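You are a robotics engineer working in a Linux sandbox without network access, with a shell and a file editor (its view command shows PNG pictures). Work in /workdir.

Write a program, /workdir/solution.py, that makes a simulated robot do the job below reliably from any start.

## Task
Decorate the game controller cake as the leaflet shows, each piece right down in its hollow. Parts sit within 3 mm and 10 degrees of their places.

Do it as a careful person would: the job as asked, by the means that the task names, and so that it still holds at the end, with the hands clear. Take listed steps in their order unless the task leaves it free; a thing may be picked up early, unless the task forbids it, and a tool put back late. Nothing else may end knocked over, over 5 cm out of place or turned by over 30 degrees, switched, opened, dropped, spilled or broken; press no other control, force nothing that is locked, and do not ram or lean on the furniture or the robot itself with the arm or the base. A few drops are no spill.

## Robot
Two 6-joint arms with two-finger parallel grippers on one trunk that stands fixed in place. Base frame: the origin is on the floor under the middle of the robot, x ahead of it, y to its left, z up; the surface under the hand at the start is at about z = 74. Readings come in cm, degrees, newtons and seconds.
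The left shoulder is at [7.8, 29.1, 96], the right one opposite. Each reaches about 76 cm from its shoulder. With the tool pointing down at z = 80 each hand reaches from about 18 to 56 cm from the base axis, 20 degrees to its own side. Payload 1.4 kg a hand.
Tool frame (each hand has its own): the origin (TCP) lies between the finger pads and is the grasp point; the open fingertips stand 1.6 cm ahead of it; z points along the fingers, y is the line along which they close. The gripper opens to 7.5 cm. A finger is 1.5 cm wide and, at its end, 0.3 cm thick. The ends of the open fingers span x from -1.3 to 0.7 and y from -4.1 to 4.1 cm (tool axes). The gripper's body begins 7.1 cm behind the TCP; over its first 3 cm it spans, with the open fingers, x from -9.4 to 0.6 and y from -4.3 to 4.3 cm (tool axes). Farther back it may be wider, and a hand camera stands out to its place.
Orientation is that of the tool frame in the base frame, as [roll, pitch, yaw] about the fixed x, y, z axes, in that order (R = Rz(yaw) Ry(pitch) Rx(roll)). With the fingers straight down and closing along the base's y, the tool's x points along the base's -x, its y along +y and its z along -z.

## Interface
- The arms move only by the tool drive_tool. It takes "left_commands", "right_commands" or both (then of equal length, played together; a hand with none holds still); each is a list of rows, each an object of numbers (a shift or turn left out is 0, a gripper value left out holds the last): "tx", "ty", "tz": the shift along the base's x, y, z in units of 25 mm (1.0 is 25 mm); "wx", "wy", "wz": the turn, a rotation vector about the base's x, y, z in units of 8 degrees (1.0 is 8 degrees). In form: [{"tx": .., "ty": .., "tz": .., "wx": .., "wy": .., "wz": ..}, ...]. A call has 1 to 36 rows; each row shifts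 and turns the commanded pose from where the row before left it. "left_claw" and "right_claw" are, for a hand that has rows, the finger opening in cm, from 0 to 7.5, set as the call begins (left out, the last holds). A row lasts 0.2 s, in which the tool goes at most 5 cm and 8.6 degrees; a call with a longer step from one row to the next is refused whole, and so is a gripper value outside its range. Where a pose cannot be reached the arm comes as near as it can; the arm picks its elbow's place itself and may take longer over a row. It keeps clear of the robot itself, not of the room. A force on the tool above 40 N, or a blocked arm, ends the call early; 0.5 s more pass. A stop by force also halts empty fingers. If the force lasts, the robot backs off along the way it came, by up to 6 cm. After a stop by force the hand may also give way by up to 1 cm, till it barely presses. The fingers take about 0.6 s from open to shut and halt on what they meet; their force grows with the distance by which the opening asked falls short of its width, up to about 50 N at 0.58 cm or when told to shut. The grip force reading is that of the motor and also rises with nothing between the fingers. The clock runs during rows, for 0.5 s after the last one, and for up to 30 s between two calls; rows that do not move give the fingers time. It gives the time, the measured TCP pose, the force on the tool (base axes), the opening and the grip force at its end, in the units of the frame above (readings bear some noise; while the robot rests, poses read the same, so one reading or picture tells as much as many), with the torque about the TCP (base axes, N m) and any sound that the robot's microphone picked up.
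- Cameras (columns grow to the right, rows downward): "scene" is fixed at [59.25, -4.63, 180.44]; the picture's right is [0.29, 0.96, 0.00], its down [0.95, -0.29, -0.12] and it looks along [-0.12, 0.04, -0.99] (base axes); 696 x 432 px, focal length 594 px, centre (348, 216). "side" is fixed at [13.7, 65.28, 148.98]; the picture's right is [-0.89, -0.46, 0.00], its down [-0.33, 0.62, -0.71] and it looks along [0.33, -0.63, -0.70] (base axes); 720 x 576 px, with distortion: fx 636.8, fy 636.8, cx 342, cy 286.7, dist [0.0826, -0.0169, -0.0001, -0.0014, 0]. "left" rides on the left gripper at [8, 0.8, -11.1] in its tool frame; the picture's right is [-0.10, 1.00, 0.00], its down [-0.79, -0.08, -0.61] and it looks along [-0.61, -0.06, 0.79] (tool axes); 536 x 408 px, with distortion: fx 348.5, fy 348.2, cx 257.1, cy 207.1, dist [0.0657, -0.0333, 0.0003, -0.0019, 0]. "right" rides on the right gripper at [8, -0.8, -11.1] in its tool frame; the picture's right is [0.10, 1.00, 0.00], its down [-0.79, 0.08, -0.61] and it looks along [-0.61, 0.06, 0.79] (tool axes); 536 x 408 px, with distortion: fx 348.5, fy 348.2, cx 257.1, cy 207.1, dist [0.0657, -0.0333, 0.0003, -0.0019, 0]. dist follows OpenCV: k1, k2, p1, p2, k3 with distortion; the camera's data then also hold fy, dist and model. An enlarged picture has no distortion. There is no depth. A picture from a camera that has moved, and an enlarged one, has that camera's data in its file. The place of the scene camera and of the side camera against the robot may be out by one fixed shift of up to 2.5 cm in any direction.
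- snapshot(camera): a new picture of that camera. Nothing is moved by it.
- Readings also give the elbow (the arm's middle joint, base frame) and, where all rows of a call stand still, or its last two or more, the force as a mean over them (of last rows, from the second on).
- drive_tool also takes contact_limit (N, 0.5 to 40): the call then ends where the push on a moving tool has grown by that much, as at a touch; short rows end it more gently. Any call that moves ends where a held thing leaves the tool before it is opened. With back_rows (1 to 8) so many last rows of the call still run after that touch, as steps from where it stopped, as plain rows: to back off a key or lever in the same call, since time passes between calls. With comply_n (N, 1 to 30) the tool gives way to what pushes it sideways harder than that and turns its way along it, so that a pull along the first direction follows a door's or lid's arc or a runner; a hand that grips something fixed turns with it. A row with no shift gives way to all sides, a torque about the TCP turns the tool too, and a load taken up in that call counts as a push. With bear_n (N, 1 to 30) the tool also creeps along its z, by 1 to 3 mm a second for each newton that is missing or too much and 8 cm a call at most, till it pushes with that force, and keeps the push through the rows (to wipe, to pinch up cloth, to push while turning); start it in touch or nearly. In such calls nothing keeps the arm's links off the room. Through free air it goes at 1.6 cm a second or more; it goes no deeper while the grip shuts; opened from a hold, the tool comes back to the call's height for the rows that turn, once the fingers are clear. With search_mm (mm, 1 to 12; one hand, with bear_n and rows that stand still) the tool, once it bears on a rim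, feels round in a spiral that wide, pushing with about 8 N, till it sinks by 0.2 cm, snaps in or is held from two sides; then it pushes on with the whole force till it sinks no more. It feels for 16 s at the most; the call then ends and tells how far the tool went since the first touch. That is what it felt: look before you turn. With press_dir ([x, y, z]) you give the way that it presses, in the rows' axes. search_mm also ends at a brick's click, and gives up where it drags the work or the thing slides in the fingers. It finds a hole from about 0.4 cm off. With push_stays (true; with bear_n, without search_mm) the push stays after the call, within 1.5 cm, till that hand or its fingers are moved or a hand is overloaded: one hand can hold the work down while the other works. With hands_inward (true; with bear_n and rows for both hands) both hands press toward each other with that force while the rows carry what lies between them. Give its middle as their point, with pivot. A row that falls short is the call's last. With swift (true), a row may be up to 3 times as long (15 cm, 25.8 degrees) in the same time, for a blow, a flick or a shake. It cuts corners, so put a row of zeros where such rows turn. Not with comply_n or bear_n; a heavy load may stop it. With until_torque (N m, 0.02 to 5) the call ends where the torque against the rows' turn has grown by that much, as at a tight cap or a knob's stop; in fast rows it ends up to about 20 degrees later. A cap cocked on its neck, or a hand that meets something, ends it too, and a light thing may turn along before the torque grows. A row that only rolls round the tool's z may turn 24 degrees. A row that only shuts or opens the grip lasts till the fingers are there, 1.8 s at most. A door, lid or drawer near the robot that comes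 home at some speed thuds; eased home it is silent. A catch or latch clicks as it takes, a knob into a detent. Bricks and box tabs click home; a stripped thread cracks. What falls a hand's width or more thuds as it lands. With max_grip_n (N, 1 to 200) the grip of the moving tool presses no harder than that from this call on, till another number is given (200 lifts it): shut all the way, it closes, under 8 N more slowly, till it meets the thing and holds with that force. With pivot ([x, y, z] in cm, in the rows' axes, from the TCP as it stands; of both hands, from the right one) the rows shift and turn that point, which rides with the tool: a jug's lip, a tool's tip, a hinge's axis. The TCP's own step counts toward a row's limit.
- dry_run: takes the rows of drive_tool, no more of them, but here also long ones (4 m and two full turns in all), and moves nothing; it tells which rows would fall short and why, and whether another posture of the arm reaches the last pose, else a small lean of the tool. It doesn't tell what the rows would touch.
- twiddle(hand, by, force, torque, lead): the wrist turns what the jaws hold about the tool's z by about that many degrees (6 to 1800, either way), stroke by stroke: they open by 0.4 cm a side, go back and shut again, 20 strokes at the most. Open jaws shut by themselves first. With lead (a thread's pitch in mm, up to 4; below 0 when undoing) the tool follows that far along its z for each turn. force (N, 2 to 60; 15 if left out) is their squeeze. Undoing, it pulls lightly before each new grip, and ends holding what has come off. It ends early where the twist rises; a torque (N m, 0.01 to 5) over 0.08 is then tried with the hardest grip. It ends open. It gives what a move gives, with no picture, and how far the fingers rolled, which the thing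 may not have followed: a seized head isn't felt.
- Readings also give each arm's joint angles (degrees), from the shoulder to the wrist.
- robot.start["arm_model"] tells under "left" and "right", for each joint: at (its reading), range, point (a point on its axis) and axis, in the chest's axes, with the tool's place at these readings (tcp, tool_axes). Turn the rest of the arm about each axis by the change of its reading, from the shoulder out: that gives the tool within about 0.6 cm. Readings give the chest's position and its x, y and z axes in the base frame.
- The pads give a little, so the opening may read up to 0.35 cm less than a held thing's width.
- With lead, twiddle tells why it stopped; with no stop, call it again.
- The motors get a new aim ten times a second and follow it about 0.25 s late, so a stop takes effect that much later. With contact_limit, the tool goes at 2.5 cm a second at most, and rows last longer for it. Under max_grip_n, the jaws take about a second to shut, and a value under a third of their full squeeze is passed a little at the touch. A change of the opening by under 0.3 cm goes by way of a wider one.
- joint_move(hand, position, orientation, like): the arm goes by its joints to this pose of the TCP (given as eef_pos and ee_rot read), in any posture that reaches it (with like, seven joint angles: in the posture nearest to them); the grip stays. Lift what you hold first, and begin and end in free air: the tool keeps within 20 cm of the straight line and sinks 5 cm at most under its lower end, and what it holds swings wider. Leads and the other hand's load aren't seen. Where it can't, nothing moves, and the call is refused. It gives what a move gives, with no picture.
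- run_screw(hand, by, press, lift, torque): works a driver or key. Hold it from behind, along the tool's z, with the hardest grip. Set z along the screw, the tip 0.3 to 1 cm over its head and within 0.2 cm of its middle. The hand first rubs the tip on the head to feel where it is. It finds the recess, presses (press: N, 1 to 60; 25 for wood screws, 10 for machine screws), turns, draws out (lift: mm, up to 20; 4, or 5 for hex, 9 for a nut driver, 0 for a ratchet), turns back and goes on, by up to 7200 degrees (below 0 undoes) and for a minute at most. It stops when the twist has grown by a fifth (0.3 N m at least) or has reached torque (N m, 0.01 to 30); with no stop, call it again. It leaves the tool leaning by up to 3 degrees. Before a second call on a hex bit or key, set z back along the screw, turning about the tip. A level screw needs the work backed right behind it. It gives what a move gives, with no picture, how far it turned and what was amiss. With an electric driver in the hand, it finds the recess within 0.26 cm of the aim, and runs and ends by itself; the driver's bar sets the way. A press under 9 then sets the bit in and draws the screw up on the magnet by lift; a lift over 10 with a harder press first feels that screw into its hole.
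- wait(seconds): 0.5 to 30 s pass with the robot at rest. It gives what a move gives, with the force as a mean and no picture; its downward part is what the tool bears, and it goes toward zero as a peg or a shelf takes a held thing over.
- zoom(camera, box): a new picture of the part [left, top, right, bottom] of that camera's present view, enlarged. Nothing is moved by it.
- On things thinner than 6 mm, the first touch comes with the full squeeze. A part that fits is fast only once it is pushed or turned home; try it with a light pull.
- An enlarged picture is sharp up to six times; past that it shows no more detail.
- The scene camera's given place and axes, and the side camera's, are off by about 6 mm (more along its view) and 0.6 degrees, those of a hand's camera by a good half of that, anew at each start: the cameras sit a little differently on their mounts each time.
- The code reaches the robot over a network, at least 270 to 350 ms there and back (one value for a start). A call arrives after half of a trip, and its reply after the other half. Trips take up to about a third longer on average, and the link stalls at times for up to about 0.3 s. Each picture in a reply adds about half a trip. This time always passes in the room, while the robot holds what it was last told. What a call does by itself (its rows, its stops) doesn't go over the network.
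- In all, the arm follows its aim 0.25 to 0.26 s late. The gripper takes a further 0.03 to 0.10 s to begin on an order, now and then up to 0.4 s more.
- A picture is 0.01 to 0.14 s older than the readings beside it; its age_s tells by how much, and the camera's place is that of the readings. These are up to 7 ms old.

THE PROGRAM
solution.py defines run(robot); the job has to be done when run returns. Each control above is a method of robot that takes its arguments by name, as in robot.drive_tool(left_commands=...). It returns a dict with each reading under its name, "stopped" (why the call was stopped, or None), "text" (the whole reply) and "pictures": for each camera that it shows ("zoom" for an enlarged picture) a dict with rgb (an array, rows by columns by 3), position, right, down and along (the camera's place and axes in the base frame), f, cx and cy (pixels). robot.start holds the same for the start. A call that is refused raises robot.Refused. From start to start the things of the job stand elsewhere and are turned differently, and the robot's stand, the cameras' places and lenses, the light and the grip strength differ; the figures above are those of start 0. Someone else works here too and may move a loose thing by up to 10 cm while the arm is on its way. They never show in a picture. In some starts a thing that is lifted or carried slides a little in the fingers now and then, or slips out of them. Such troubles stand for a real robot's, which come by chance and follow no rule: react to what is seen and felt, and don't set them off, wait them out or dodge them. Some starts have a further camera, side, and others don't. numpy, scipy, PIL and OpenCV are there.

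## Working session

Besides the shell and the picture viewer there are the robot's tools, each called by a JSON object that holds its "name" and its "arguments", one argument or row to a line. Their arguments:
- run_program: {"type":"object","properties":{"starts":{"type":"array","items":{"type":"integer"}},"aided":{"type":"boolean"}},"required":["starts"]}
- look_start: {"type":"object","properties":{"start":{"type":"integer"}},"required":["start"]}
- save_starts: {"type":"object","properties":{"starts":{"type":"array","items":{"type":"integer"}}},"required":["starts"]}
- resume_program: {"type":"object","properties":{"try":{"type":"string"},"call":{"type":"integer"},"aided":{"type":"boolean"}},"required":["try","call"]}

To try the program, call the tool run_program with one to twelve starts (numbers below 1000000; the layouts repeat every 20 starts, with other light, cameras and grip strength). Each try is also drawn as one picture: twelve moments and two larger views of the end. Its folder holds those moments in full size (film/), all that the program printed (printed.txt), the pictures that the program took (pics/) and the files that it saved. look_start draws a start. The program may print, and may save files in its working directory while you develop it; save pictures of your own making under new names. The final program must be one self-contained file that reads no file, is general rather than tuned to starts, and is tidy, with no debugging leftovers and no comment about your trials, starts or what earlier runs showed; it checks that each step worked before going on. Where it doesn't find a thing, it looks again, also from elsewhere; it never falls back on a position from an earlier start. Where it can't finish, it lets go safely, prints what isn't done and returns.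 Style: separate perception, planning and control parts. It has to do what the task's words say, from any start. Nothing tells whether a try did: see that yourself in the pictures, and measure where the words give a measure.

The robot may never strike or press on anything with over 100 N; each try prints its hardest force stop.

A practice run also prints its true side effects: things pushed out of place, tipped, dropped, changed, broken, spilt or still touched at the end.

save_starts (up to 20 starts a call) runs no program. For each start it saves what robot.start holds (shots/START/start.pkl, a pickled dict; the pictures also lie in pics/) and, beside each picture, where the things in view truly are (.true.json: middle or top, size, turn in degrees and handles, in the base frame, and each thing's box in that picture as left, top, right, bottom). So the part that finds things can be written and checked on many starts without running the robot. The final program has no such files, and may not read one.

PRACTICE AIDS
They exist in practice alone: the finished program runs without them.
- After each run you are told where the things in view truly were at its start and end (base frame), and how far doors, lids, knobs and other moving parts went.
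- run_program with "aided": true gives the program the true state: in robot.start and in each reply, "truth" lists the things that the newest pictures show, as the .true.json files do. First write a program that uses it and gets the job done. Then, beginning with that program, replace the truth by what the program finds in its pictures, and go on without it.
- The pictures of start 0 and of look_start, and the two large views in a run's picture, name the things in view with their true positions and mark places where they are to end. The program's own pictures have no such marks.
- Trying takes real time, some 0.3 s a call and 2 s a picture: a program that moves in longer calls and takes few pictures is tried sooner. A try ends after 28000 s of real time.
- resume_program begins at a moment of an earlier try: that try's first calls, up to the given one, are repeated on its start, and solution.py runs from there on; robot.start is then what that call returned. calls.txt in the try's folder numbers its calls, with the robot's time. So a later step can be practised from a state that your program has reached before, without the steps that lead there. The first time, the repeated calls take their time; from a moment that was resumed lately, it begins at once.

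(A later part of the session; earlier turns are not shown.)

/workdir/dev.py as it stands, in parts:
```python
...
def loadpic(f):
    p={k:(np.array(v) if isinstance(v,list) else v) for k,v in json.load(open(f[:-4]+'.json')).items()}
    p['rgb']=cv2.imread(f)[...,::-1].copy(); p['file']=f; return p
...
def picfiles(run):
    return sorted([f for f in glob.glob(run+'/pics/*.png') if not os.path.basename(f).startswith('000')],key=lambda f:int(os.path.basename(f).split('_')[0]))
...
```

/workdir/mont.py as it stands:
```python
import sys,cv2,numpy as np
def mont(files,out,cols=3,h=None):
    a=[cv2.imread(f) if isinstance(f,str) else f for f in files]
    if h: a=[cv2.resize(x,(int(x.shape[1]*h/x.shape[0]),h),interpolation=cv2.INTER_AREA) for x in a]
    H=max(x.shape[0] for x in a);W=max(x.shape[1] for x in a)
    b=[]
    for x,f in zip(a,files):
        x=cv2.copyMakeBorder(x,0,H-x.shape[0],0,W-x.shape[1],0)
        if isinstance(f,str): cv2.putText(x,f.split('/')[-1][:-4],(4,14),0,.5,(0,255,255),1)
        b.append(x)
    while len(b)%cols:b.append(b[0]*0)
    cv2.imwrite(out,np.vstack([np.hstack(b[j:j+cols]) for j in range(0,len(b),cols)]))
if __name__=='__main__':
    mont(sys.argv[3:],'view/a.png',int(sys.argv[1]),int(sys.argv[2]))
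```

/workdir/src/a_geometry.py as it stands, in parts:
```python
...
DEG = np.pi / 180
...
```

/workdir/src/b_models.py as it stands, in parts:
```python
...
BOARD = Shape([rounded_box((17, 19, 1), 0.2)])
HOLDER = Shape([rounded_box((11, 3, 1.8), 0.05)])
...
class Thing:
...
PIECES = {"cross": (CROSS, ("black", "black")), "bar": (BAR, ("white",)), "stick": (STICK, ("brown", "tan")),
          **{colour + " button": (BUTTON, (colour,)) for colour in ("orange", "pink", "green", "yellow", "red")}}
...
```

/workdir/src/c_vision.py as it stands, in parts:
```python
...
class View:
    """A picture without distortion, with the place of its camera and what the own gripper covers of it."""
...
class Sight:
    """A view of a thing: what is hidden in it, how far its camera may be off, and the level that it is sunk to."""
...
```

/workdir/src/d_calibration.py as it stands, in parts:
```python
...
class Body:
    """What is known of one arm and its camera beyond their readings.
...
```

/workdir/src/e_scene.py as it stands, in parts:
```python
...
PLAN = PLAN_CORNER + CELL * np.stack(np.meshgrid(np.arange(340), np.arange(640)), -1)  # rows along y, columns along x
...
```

```bash
cd /workdir && head -75 runs/016_start10/printed.txt | cut -c1-170; ls runs/016_start10 runs/016_start10/pics | head -20; tail -3 runs/016_start10/calls.txt
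```

```text
[16] cake [50.03  3.75 79.93] -83.8 2 1
[18] locate stick [59.6  39.62 76.28] tilt 0 s[0.84 0.92] n280 el [56, 26]
[20] locate bar [51.64 36.8  75.93] tilt 52 s[0.85 0.52] n237 el [56, 24]
[22] locate cross [41.64 34.25 75.86] tilt 0 s[0.88 0.86] n407 el [63, 25]
[24] locate stick [59.85 25.35 80.09] tilt 29 s[0.38 0.02] n377 el [59, 24]
[26] locate bar [34.85 23.51 74.91] tilt 0 s[0.87 0.9 ] n269 el [62, 26]
[28] locate orange button [35.09 -2.5  75.06] tilt 0 s[0.83 0.88] n238 el [62, 25]
[30] locate pink button [ 36.5  -17.24  74.93] tilt 0 s[0.92 0.42] n237 el [62, 25]
[32] locate green button [ 35.42 -21.98  74.95] tilt 0 s[0.83 0.85] n242 el [64, 34]
[34] locate yellow button [ 63.22 -30.08  74.68] tilt 0 s[0.93 0.91] n246 el [61, 35]
[34] ===== cross t 340 cpu 69
[35] refit pick [-0.13  0.14 -0.05] [0.14 0.22 0.55] s [0.95] 224
[35]   trim [ 0.02 -0.02 -0.02] -> [ 0.02 -0.02 -0.02] 0
[35] shut left 4.96 lean 15
[36] refit check_hold [ 0.12 -0.03 -0.04] [ 0.07 -0.16  0.09] s [0.96] 188
[36] dest (array([51.56, 12.77, 80.28]), 'tilt 0', True, 'bend 53')
[37]   anchor left [ 0.11  0.02 -0.1 ] 0.90 226
[38]   anchor right [ 0.12  0.04 -0.07] 0.79 261
[38] refit measure [-0.03 -0.    0.03] [0.06 0.12 0.01] s [0.93 0.89] 325
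[38]   piece-seat [ 0.31 -0.32  2.96] tilt 0.2 yaw -0.5
[39]   anchor left [-0.13 -0.16 -0.04] 0.91 151
[40]   anchor right [-0.01  0.   -0.01] 0.83 148
[40] refit measure [-0.07 -0.01  0.05] [0.18 0.06 0.27] s [0.93 0.9 ] 319
[40]   piece-seat [-0.26  0.    1.26] tilt 0.4 yaw -0.1
[40]   trim [ 0.02 -0.25 -0.16] -> [-0.01 -0.03  0.04] 2
[41]   anchor left [-0.02  0.05  0.05] 0.92 141
[42]   anchor right [-0.03 -0.01 -0.01] 0.77 142
[42] refit measure [-0.04  0.01  0.03] [-0.33 -0.2  -0.6 ] s [0.9  0.91] 321
[42]   piece-seat [ 0.02 -0.05  0.98] tilt 0.8 yaw -0.4
[42]   trim [ 0.05 -0.01  0.12] -> [-0.01 -0.    0.15] 3
[42]   pressed [-0.05 -0.02 -0.25]
[43]   anchor left [0.08 0.02 0.06] 0.93 136
[44]   anchor right [ 0.04 -0.    0.02] 0.88 149
[44] verify cross [-0.01  0.01  0.19] [-0.03 -0.    0.17] [0.91 0.91] 192
[44] ===== bar t 430 cpu 73
[45] refit pick [0.21 0.15 0.03] [ 0.23  0.06 -0.26] s [0.73] 160
[45]   trim [0.04 0.02 0.05] -> [0.04 0.02 0.05] 0
[45] shut left 1.09 lean 30
[46] refit check_hold [-0.18 -0.2   0.  ] [-0.23  0.3   0.13] s [0.88] 99
[46] dest (array([53.49,  6.14, 80.28]), 'tilt 0', True, 'bend 44')
[47]   anchor left [ 0.02 -0.09 -0.11] 0.96 214
[48]   anchor right [ 0.1  -0.07 -0.01] 0.96 267
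[48] refit measure [ 0.01 -0.02 -0.01] [-0.01  0.24  0.53] s [0.9  0.89] 126
[48]   piece-seat [-0.27 -0.17  2.67] tilt 0.6 yaw 0.4
[49]   anchor left [-0.17 -0.2  -0.06] 0.90 155
[50]   anchor right [ 0.    0.01 -0.01] 0.95 236
[50] refit measure [-0.01 -0.02 -0.01] [ 0.24 -0.19 -0.17] s [0.89 0.91] 122
[50]   piece-seat [-0.34  0.28  1.58] tilt 0.7 yaw 0.1
[50]   trim [-0.24 -0.36 -0.48] -> [-0.4   0.13 -0.44] 3
[51]   anchor left [ 0.11  0.07 -0.01] 0.90 159
[52]   anchor right [-0.01  0.02  0.  ] 0.96 222
[52] refit measure [-0.    0.01  0.01] [ 0.13 -0.05 -0.03] s [0.88 0.9 ] 122
[52]   piece-seat [0.12 0.27 1.47] tilt 1.1 yaw 0.1
[52]   trim [-0.26  0.08 -0.37] -> [ 0.11 -0.04 -0.13] 3
[53]   anchor left [0.02 0.05 0.02] 0.90 149
[54]   anchor right [ 0.01  0.01 -0.03] 0.83 177
[54] refit measure [ 0.   -0.03 -0.01] [-0.1   0.01  0.1 ] s [0.9  0.91] 120
[54]   piece-seat [-0.09 -0.13  1.14] tilt 0.3 yaw 0.2
[54]   trim [ 0.13 -0.08 -0.04] -> [ 0.02  0.07 -0.04] 3
[54]   pressed [-0.04  0.05 -0.34]
[55]   anchor left [-0.1  -0.05  0.07] 0.91 180
[56]   anchor right [-0.01  0.03  0.  ] 0.86 183
[56] verify bar [-0.01  0.08  0.23] [ 0.15 -2.28 -0.05] [0.88 0.79] 59
[56] ===== bar t 561 cpu 76
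[57] refit pick [ 0.04 -0.17  0.01] [0.22 0.26 0.56] s [0.84] 160
[57]   trim [0.15 0.05 0.  ] -> [ 0.08 -0.14  0.03] 3
[57] shut left 2.54 lean 37
[58] refit check_hold [-0.06 -0.01 -0.11] [-0.62  0.05  0.2 ] s [0.48] 88
[58] dest (array([25.  ,  9.5 , 74.53]), 'tilt 90', False, 'bend 108')
[59] refit check_hold [ 0.07 -0.14 -0.28] [9.17 5.08 0.03] s [0.94] 90
[59]   pressed [-0.13  0.16 -0.63]
[61] locate bar [25.62  8.61 74.67] tilt 90 s[0.95 0.92] n261 el [60, 26]
[62] refit pick [-0.22  0.28  0.09] [-0.14  0.02 -0.17] s [0.96] 160
[62]   trim [-0.15  0.19 -0.14] -> [-0.06  0.09 -0.08] 3
[62] shut left 2.53 lean -30
runs/016_start10:
calls.txt
ev.pkl
film
film.png
pics
printed.txt
solution.py

runs/016_start10/pics:
000_left.json
000_left.png
000_right.json
000_right.png
000_scene.json
000_scene.png
000_side.json
000_side.png
008_zoom.json
008_zoom.png
202 532.0 s zoom
203 537.8 s drive_tool
204 542.3 s drive_tool
```

```bash
cd /workdir && cat >> dev.py <<'E'
class Run:
    def __init__(s,run):
        s.run=run; d=pickle.load(open(run+'/ev.pkl','rb')); s.events,s.moves,s.start=d['events'],d['moves'],d['start']; s.files=picfiles(run)
        st=dict(s.start); s.B={h:Body(h,st) for h in('left','right')}
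        e=[e for k,e in s.events if k=='scene']
        if e:
            s.sc=e[0]
            for h,b in s.B.items(): b.mount,b.tint,b.errors=s.sc['bodies'][h]
    def of(s,kind): return [e for k,e in s.events if k==kind]
    def view(s,i):
        if isinstance(i,int): i=[e for e in s.of('look') if e['n']==i][0]
        v=View(loadpic(s.files[i['n']-1]),s.B[i['side']],i['posture'],i['opening'],i['other']); v.n=i['n']; v.side=i['side']
        if i['n']>16: v.pose,v.tool=i['pose'],i['tool']
        return v
    def sight(s,i):
        v=s.view(i['view']); return Sight(v,np.unpackbits(i['hidden'])[:v.gripper.size].reshape(v.gripper.shape)>0,i['doubt'],i['depth_doubt'],i['floor'])
    def scene(s,snap=None):
        sc=object.__new__(Scene); e=s.sc; sc.cake=e['cake']; sc.table=sc.cake[2,3]-6
        sc.boards=[Thing('box',BOARD,('teal',),p) for p in e['boards']]; sc.holders=[Thing('box',HOLDER,('white',),p) for p in e['holders']]
        sc.open=np.unpackbits(e['open'])[:PLAN[...,0].size].reshape(PLAN.shape[:2])>0; sc.bounds=np.float32(e['bounds'])+np.float32(sc.table); sc.pieces=[]
        if snap: sc.cake=snap['cake']; sc.pieces=[Thing(n,*PIECES[n],p,u) for n,p,u in snap['pieces']]
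        return sc
E
cat > t18.py <<'E'
from dev import *
R=Run(sys.argv[1]); lo,hi=int(sys.argv[2]),int(sys.argv[3])
np.set_printoptions(formatter={'float':lambda x:'%6.2f'%x})
for side,a,c,b,lags,args,n in R.moves:
    if lo<=n<=hi: print(n,side[0],len(c),'want',(c[-1]-a)/DEG,'err',(b-c[-1])/DEG,'wid',(lags[1]-lags[0])/DEG)
print(R.moves[-1][4]/DEG)
E
python t18.py runs/016_start10 46 54
```

```text
46 r 1 want [-25.60 -60.57  60.27  18.44 -37.88 -62.82] err [  0.00   1.04   0.60   0.05  -0.76   0.73] wid [  1.21   2.10   2.58   2.26   3.41   1.26]
46 l 3 want [ -0.47  49.79 -77.51  23.85 -53.32 -121.58] err [ -0.01   0.37  -0.42   0.69   0.03  -0.22] wid [  1.27   2.63   1.47   1.40   1.64   1.75]
46 r 1 want [ 32.30  33.85 -24.28 -41.95  13.74  21.75] err [  0.64   0.50  -0.60   0.47  -0.39   0.34] wid [  1.21   2.50   2.34   2.24   3.10   1.55]
48 l 1 want [  0.00   0.86   0.50  -1.60  -0.58  -0.23] err [ -0.04  -0.60  -0.57   0.32   0.19   0.17] wid [  1.27   2.49   1.30   1.67   1.65   1.66]
48 l 1 want [  0.04   0.84   1.37  -1.37  -0.19  -0.17] err [  0.13  -0.22  -0.14   0.06  -0.00  -0.12] wid [  1.27   2.73   1.53   1.80   1.73   1.73]
50 l 1 want [  0.00   0.00   1.33  -1.43  -1.41   0.32] err [  0.09   0.40  -0.52   0.44   0.65   0.06] wid [  1.22   2.81   1.59   1.83   1.73   1.68]
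50 l 1 want [  0.00   0.00  -0.22   0.17  -0.94   0.00] err [  0.00  -0.20   0.56  -0.03  -0.26   0.03] wid [  1.22   2.81   1.90   2.09   2.12   1.65]
50 l 1 want [ -0.44   0.00  -0.44   0.00   1.65   0.00] err [  0.02   0.06  -0.97   0.05   0.05   0.04] wid [  1.22   2.81   2.23   2.11   1.96   1.65]
52 l 1 want [  0.00   0.00   0.76  -0.27   0.00   0.32] err [  0.00   0.38  -0.09  -0.10  -0.10   0.17] wid [  1.23   2.81   1.65   2.11   1.93   1.65]
52 l 1 want [  0.00   0.00  -0.65   0.80   0.00  -0.49] err [  0.01  -0.09   0.72  -0.45   0.01   0.16] wid [  1.23   2.81   1.70   2.05   1.93   1.55]
52 l 1 want [  0.00   0.00  -0.54   0.26   0.00   0.00] err [ -0.01  -0.10  -0.15   0.51   0.00   0.00] wid [  1.23   2.81   2.14   2.32   1.93   1.64]
54 l 1 want [  0.00   0.00   0.15  -0.58   0.00   0.22] err [ -0.02   0.06   1.22  -1.23  -0.12   0.09] wid [  1.23   2.81   2.05   2.01   1.93   1.64]
54 l 1 want [  0.00   0.00  -1.34   1.37   0.12  -0.26] err [  0.00   0.03  -0.79   0.47   0.07  -0.02] wid [  1.23   2.81   1.45   1.41   1.93   1.58]
54 l 1 want [  0.00   0.00   0.74  -0.43  -0.07   0.00] err [ -0.01   0.05  -0.14   0.09  -0.19   0.01] wid [  1.23   2.81   0.97   1.13   1.88   1.57]
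54 l 1 want [  0.10   1.14   0.60  -1.30  -0.13  -0.27] err [  0.03  -0.42   0.12  -0.03  -0.20   0.04] wid [  1.23   2.81   1.06   1.19   1.77   1.57]
54 l 2 want [  0.00  -0.77  -2.01   2.77   0.00   0.00] err [ -0.03   0.38  -0.14   0.30  -0.02   0.00] wid [  1.23   2.81   1.06   1.19   1.77   1.57]
54 l 1 want [ -0.00  -0.22  -0.74   0.96   0.00   0.00] err [  0.02   0.16   0.98  -0.58  -0.04  -0.03] wid [  1.23   2.97   1.00   1.07   1.77   1.57]
[[ -0.25  -0.28  -1.98  -0.30  -2.33   0.74]
 [  0.97   2.05  -0.25   2.93   1.09   2.17]]
```

```bash
cd /workdir && ls && wc -l src/*.py && cat build.sh
```

```text
__pycache__
build.sh
data
dev.py
exp
lay.py
mont.py
pics
plot.py
runs
shots
solution.py
src
start0
t1.py
t10.py
t11.py
t12.py
t13.py
t14.py
t15.py
t16.py
t17.py
t18.py
t2.py
t3.py
t4.py
t5.py
t6.py
t7.py
t8.py
t9.py
v0.py
view
  147 src/a_geometry.py
  176 src/b_models.py
  351 src/c_vision.py
  122 src/d_calibration.py
  312 src/e_scene.py
  304 src/g_planning.py
  146 src/h_control.py
  353 src/i_job.py
 1911 total
#!/bin/bash
# build.sh [final|verbose] [extra file]
cd /workdir
if [ "$1" = final ]; then cat src/[a-z]_*.py > solution.py
else (echo "import os; os.environ['OMP_NUM_THREADS']=os.environ['OPENBLAS_NUM_THREADS']='1'"; cat src/[a-z]_*.py; [ "$1" = verbose ] && echo "VERBOSE=True" || echo "VERBOSE=False"; [ -n "$2" ] && cat $2; cat exp/devtail.py) > solution.py; fi
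python -m py_compile solution.py && wc -l solution.py
```

```bash
cd /workdir && cat src/a_geometry.py src/b_models.py
```

```text
import copy
import itertools
from dataclasses import dataclass, field, replace
from functools import cache, cached_property

import cv2
import numpy as np
from scipy import ndimage
from scipy.linalg import block_diag
from scipy.optimize import least_squares
from scipy.spatial.transform import Rotation

# =====================================================================================================================
# Geometry. Lengths are in cm, angles in radians, poses are 4 x 4 matrices.
# =====================================================================================================================

DEG = np.pi / 180
EX, EY, EZ = np.eye(3)


def unit(v):
    v = np.asarray(v, float)
    return v / np.maximum(np.linalg.norm(v, axis=-1, keepdims=True), 1e-12)


def turn(vector):
    """Rotation matrix (or matrices) of a rotation vector (or vectors)."""
    return Rotation.from_rotvec(np.asarray(vector, float)).as_matrix()


def turn_vector(matrix):
    return Rotation.from_matrix(matrix).as_rotvec()


def about(axis, angle):
    """Rotations about the x, y or z axis (0, 1 or 2) by an array of angles."""
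    c, s = np.cos(angle), np.sin(angle)
    i, j = (axis + 1) % 3, (axis + 2) % 3
    matrix = np.zeros(np.shape(angle) + (3, 3))
    matrix[..., axis, axis] = 1
    matrix[..., i, i], matrix[..., i, j], matrix[..., j, i], matrix[..., j, j] = c, -s, s, c
    return matrix


def pose(rotation=np.eye(3), position=np.zeros(3)):
    rotation, position = np.asarray(rotation, float), np.asarray(position, float)
    matrix = np.zeros(np.broadcast_shapes(rotation.shape[:-2], position.shape[:-1]) + (4, 4))
    matrix[..., :3, :3], matrix[..., :3, 3], matrix[..., 3, 3] = rotation, position, 1
    return matrix


def inverse(matrix):
    rotation = np.swapaxes(matrix[..., :3, :3], -1, -2)
    return pose(rotation, -(rotation @ matrix[..., :3, 3:])[..., 0])


def carry(matrix, points):
    """The points of a frame, seen from outside it."""
    return np.asarray(points, float) @ np.swapaxes(matrix[..., :3, :3], -1, -2) + matrix[..., None, :3, 3]


def shifted(matrix, shift):
    return pose(matrix[..., :3, :3], matrix[..., :3, 3] + shift)


def nudged(matrix, step):
    """The pose shifted by step[:3] and turned about its own origin by step[3:], both in outer axes."""
    return pose(turn(step[3:]) @ matrix[:3, :3], matrix[:3, 3] + step[:3])


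def difference(to, start):
    """The step that nudges the pose `start` to the pose `to`."""
    return np.r_[to[:3, 3] - start[:3, 3], turn_vector(to[:3, :3] @ start[:3, :3].T)]


def angle_between(a, b):
    return np.arccos(np.clip(np.sum(unit(a) * unit(b), -1), -1, 1))


def wrapped(angle):
    return (angle + np.pi) % (2 * np.pi) - np.pi


class Kinematics:
    """Closed-form kinematics of one arm.

    Its six angles are the swing, three pitches, the side lean and the roll; all are signed alike for both arms.
    """

    DOWN = np.diag([-1.0, 1.0, -1.0])
    MOVING = [0, 1, 3, 4, 5, 6]

    def __init__(self, model, chest):
        points, axes = np.array(model["point"])[self.MOVING], np.array(model["axis"])[self.MOVING]
        tool = np.array(model["tool_axes"]).T
        out = np.cross(axes[1], EZ)
        along = np.linalg.lstsq(np.c_[axes[4], -axes[5]], points[5] - points[4], rcond=None)[0][0]
        wrist = points[4] + along * axes[4]
        links = [points[2] - points[1], points[3] - points[2], wrist - points[3]]
        self.base = np.r_[points[0, :2], points[1, 2]] + chest
        self.offset = (points[1] - points[0]) @ out
        self.lengths = np.linalg.norm(links, axis=1)
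        self.tcp = tool.T @ (model["tcp"] - wrist)
        self.sign = np.sign([axes[0, 2], 1, 1, 1, axes[4] @ np.cross(links[2], axes[1]), -axes[5] @ tool[:, 2]])
        self.zero = np.array([0, 0, 0, 0, 90, 0])
        at = self.from_readings(model["at"])
        self.crank = at[1] + at[2] - np.arctan2(links[1] @ out, links[1][2])
        ends = [self.from_readings(end) for end in np.array(model["range"]).T]
        self.low, self.high = np.min(ends, 0), np.max(ends, 0)

    def from_readings(self, degrees):
        return self.sign * (np.array(degrees)[self.MOVING] - self.zero) * DEG

    def joints(self, q):
        """Places of the shoulder, the elbow, the wrist's pitch joint and the wrist's centre: (..., 4, 3)."""
        out = np.stack([np.cos(q[..., 0]), np.sin(q[..., 0]), 0 * q[..., 0]], -1)
        pitches = np.cumsum(q[..., 1:4], -1) - [0, self.crank, 0]
        links = self.lengths[:, None] * (np.sin(pitches)[..., None] * out[..., None, :] + np.cos(pitches)[..., None] * EZ)
        shoulder = (self.base + self.offset * out)[..., None, :]
        return np.concatenate([shoulder, shoulder + np.cumsum(links, -2)], -2)

    def forward(self, q):
        q = np.asarray(q, float)
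        rotation = (about(2, q[..., 0]) @ about(1, q[..., 1:4].sum(-1) - np.pi) @ about(0, q[..., 4])
                    @ about(2, q[..., 5]) @ self.DOWN)
        return pose(rotation, self.joints(q)[..., 3, :] + rotation @ self.tcp)

    def solve(self, tool):
        """Elbow-up angles for tool poses; NaN where the arm is too short."""
        wrist = tool[..., :3, 3] - tool[..., :3, :3] @ self.tcp - self.base
        swing = np.arctan2(wrist[..., 1], wrist[..., 0])
        m = about(2, -swing) @ tool[..., :3, :3] @ self.DOWN
        pitch = np.arctan2(m[..., 0, 2], m[..., 2, 2]) + np.pi
        lean, roll = -np.arcsin(np.clip(m[..., 1, 2], -1, 1)), np.arctan2(m[..., 1, 0], m[..., 1, 1])
        a, b, c = self.lengths
        out = np.hypot(wrist[..., 0], wrist[..., 1]) - self.offset - c * np.sin(pitch)
        up = wrist[..., 2] - c * np.cos(pitch)
        cosine = (out ** 2 + up ** 2 - a * a - b * b) / (2 * a * b)
        bend = np.arccos(np.where(np.abs(cosine) <= 1, cosine, np.nan))
        shoulder = np.arctan2(out, up) - np.arctan2(b * np.sin(bend), a + b * np.cos(bend))
        elbow = bend + self.crank
        return np.stack([swing, shoulder, elbow, pitch - shoulder - elbow, lean, roll], -1)

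    def room(self, q):
        """How far each angle is from the nearer end of its range; the elbow's range ends where it is straight."""
        low = np.maximum(self.low, np.where(np.arange(6) == 2, self.crank + 18 * DEG, -np.inf))
        return np.nan_to_num(np.minimum(q - low, self.high - q), nan=-1.0)

# =====================================================================================================================
# Shapes of the pieces, the cake and the gripper, and what the leaflet asks for.
# =====================================================================================================================


def revolved(profile):
    """Points of a round body about the z axis, from (radius, height) pairs."""
    angles = np.linspace(0, 2 * np.pi, 32, endpoint=False)
    return np.array([(r * np.cos(a), r * np.sin(a), z) for r, z in profile for a in angles])


def rounded_box(size, radius):
    signs = np.array(list(itertools.product((-1, 1), repeat=3)))
    ways = unit(list(itertools.product((0, 1), repeat=3))[1:])
    return (signs[:, None] * (np.array(size) / 2 - radius + radius * ways)).reshape(-1, 3)


def yaws(count):
    return about(2, np.arange(count) * 2 * np.pi / count)


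@dataclass
class Pinch:
    """Two opposite faces, or lines, at which fingers can hold a shape; they lie along x and z of the frame."""

    frame: np.ndarray
    width: float
    half: tuple  # half their size along x and z
    cost: float = 0.0


@dataclass(eq=False)
class Shape:
    """A union of convex parts about its middle, with z up when it stands as it should."""

    parts: list
    alike: np.ndarray = field(default_factory=lambda: yaws(1))  # turns that leave it looking the same
    rests: tuple = ()  # its axes that point up when it lies still on a level surface, the upright one first
    pinches: tuple = ()
    round: bool = False

    def __post_init__(self):
        self.points = np.vstack(self.parts)
        self.size = np.ptp(self.points, axis=0)
        self.radius = np.linalg.norm(self.points, axis=1).max()

    def area(self):
        """About how large its main colour shows from any side."""
        return 1.1 * np.prod(np.ptp(self.parts[0] if self.round else self.points, axis=0)) ** (2 / 3)

    def drop(self, rotation):
        """How far its lowest point is under its middle."""
        return -(rotation[..., 2, :] @ self.points.T).min(-1)


OVER = about(0, np.pi)
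BUTTON = Shape([revolved([(0.87, -0.95), (1, -0.83), (1, 0.62), (0.67, 0.9), (0, 0.96)])], yaws(36), (EZ, EX, -EZ),
               (Pinch(pose(position=-0.1 * EZ), 2.0, (0, 0.72)),), True)
BAR = Shape([rounded_box((2.6, 1.2, 1.8), 0.15)], np.r_[yaws(2), yaws(2) @ OVER], (EZ, EY, EX),
            (Pinch(pose(), 1.2, (1.15, 0.75)), Pinch(pose(about(2, 90 * DEG)), 2.6, (0.45, 0.75))))
CROSS = Shape([rounded_box((5, 1.7, 1.8), 0.15), rounded_box((1.7, 5, 1.8), 0.15)], np.r_[yaws(4), yaws(4) @ OVER],
              (EZ, EX, unit([1, 1, 0])), (Pinch(pose(), 5.0, (0.7, 0.75)), Pinch(pose(position=1.7 * EX), 1.7, (0.65, 0.75), 2)))
STICK = Shape([revolved([(1.6, 1.2), (1.6, 2.08), (1.3, 2.3), (0, 2.45)]),
               revolved([(0.62, -2.45), (0.7, -2.37), (0.7, 1.2)])], yaws(36), (EZ, unit([0.97, 0, 0.24]), -EZ),
              (Pinch(pose(position=1.64 * EZ), 3.2, (0, 0.44)), Pinch(pose(position=-0.6 * EZ), 1.4, (0, 1.7), 0.5)), True)
BOARD = Shape([rounded_box((17, 19, 1), 0.2)])
HOLDER = Shape([rounded_box((11, 3, 1.8), 0.05)])
HOLDER_ON_BOARD = pose(position=(0, 5, 1.4))


@dataclass(eq=False)
class Thing:
    name: str
    shape: Shape
    colours: tuple  # for each part of the shape, the names of the colours that it may show
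    pose: np.ndarray = None
    sure: bool = False  # whether the pose is from a close look, with nothing having happened since

    def parts(self):
        return [carry(self.pose, part) for part in self.shape.parts]


@dataclass(eq=False)
class Hollow:
    """A hollow in the cake's frame: x along the cake toward the buttons, y away from the grips, z = 0 at the top."""

    piece: str
    place: tuple
    depth: float
    rim: np.ndarray  # counterclockwise, about the place

    def seat(self):
        """The pose of its piece when that is right down in it."""
        return pose(position=(*self.place, PIECES[self.piece][0].size[2] / 2 - self.depth))

    def rim_points(self):
        return np.c_[self.rim + self.place, np.zeros(len(self.rim))]


def ring(radius):
    return revolved([(radius, 0)])[:, :2]


def quarters(corners):
    return np.vstack([np.array(corners) @ rotation[:2, :2].T for rotation in yaws(4)])


PIECES = {"cross": (CROSS, ("black", "black")), "bar": (BAR, ("white",)), "stick": (STICK, ("brown", "tan")),
          **{colour + " button": (BUTTON, (colour,)) for colour in ("orange", "pink", "green", "yellow", "red")}}
SLOT = np.array([(1.38, -0.68), (1.38, 0.68), (-1.38, 0.68), (-1.38, -0.68)])
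STEPS = [
    [Hollow("cross", (-8.8, 2.5), 0.8, quarters([(2.58, -0.93), (2.58, 0.93), (0.93, 0.93)]))],
    [Hollow("bar", (x, 3.7), 0.8, SLOT) for x in (-2, 2)],
    [Hollow(colour + " button", place, 0.8, ring(1.08)) for colour, place in
     (("orange", (6.3, 2.5)), ("pink", (8.8, 5)), ("green", (11.3, 2.5)), ("yellow", (8.8, 0)))],
    [Hollow("stick", (x, -2.3), 2.0, ring(0.78)) for x in (-4, 4)],
]
HOLLOWS = [hollow for step in STEPS for hollow in step]

TABLE_LEVEL, CAKE_HEIGHT, TRAY_HEIGHT = 74.0, 6.0, 0.9
CAKE_HALF = np.array([(0, -5.7), (6.5, -6), (7.8, -6.4), (9.9, -8.2), (11.2, -8.5), (12.7, -8.2), (13.8, -7), (14.2, -4.3),
                      (13.6, 2.9), (12.6, 5.7), (11.4, 7), (9.5, 7.9), (7.5, 7.95), (3.5, 6.9)])
CAKE_TOP = np.c_[np.r_[CAKE_HALF, CAKE_HALF[:0:-1] * [-1, 1]], np.zeros(2 * len(CAKE_HALF) - 1)]
CAKE_BODY = np.r_[CAKE_TOP, CAKE_TOP * 1.05 - (CAKE_HEIGHT - TRAY_HEIGHT) * EZ]
TRAY = rounded_box((32, 21, TRAY_HEIGHT), 0) + (TRAY_HEIGHT / 2 - CAKE_HEIGHT) * EZ

# Sections of a finger from the tip back: z, the two ends in x, and its thickness at these two ends.
FINGER = np.array([(1.6, 0.55, -0.6, 0.25, 0.25), (-1.4, 0.6, -3.4, 0.8, 0.8), (-3.5, 0.6, -5.35, 1.75, 1.2),
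                   (-4.5, 0.6, -6.85, 2.15, 1.5), (-5.2, 0.6, -9.3, 2.45, 1.5), (-7.4, 0.6, -9.3, 2.7, 2.7)])


def finger_parts(opening):
    sections = [np.array([(near, 0, z), (far, 0, z), (near, thick, z), (far, thin, z)]) + opening / 2 * EY
                for z, near, far, thick, thin in FINGER]
    return [np.r_[a, b] * [1, side, 1] for a, b in zip(sections, sections[1:]) for side in (-1, 1)]


def gripper_parts(opening):
    """Convex parts of the gripper in the tool's frame: the fingers, the body and the wrist."""
    body = rounded_box((10, 2 * max(4.3, opening / 2 + 2.7), 4.4), 0) + [-4.4, 0, -7.9]
    wrist = rounded_box((10, 7, 12), 1.5) + [-6, 0, -16]
    return finger_parts(opening) + [body, wrist]


def lattice(xs, ys, zs):
    return np.array(list(itertools.product(xs, ys, zs)), float)


def finger_section(z):
    """The two ends of a finger in x, and its thickness there, at these depths."""
    return [np.interp(-z, -FINGER[:, 0], column) for column in FINGER[:, 1:].T]


def gripper_surface():
    """Points all over the shut gripper and its camera, from the fingertips back, and the way each moves on opening."""
    z = np.array([1.6, 1.1, 0.4, -0.5, -1.4, -2.4, -3.5, -4.8])
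    near, far, thick, thin = finger_section(z)
    lines = [(near, thick), (far, thin), (near, 0 * z), (far, 0 * z)]
    finger = np.stack([np.c_[x, y + 1e-6, z] * [1, side, 1] for x, y in lines for side in (-1, 1)], 1).reshape(-1, 3)
    moving = np.r_[finger, lattice((0.6, -4.4, -9.4), (-2.7, 2.7), (-6.5,))]
    fixed = np.r_[lattice(np.linspace(0.6, -9.4, 4), np.linspace(-4.3, 4.3, 4), (-5.7,)),
                  lattice((1.5, -10), (-3, 3), (-10, -16)), lattice((5,), (-1.5, 1.5), (-13,)), CAMERA_BOX]
    return np.r_[moving, fixed], np.r_[np.sign(moving) * EY, 0 * fixed]


def gripper_points(openings, count=None):
    points, ways = GRIPPER_SURFACE
    return points[:count] + np.asarray(openings)[..., None, None] / 2 * ways[:count]


CAMERA_BOX = lattice((-1.1, 1.1), (-1.9, 1.9), (-1.1, 1.1)) @ about(1, 37 * DEG) + [8.65, 0, -11.9]
GRIPPER_SURFACE, TIP_POINTS = gripper_surface(), 24
# Balls that hold the hand, in the tool's frame, and the radius of those that hold the links.
HAND_BALLS = np.array([(-1, 0, -1.5, 4.5), (-4.4, 0, -7, 7), (-3, 0, -14, 7), (8, 0, -12.5, 3.2)])
LINK_RADIUS = 5.5
```

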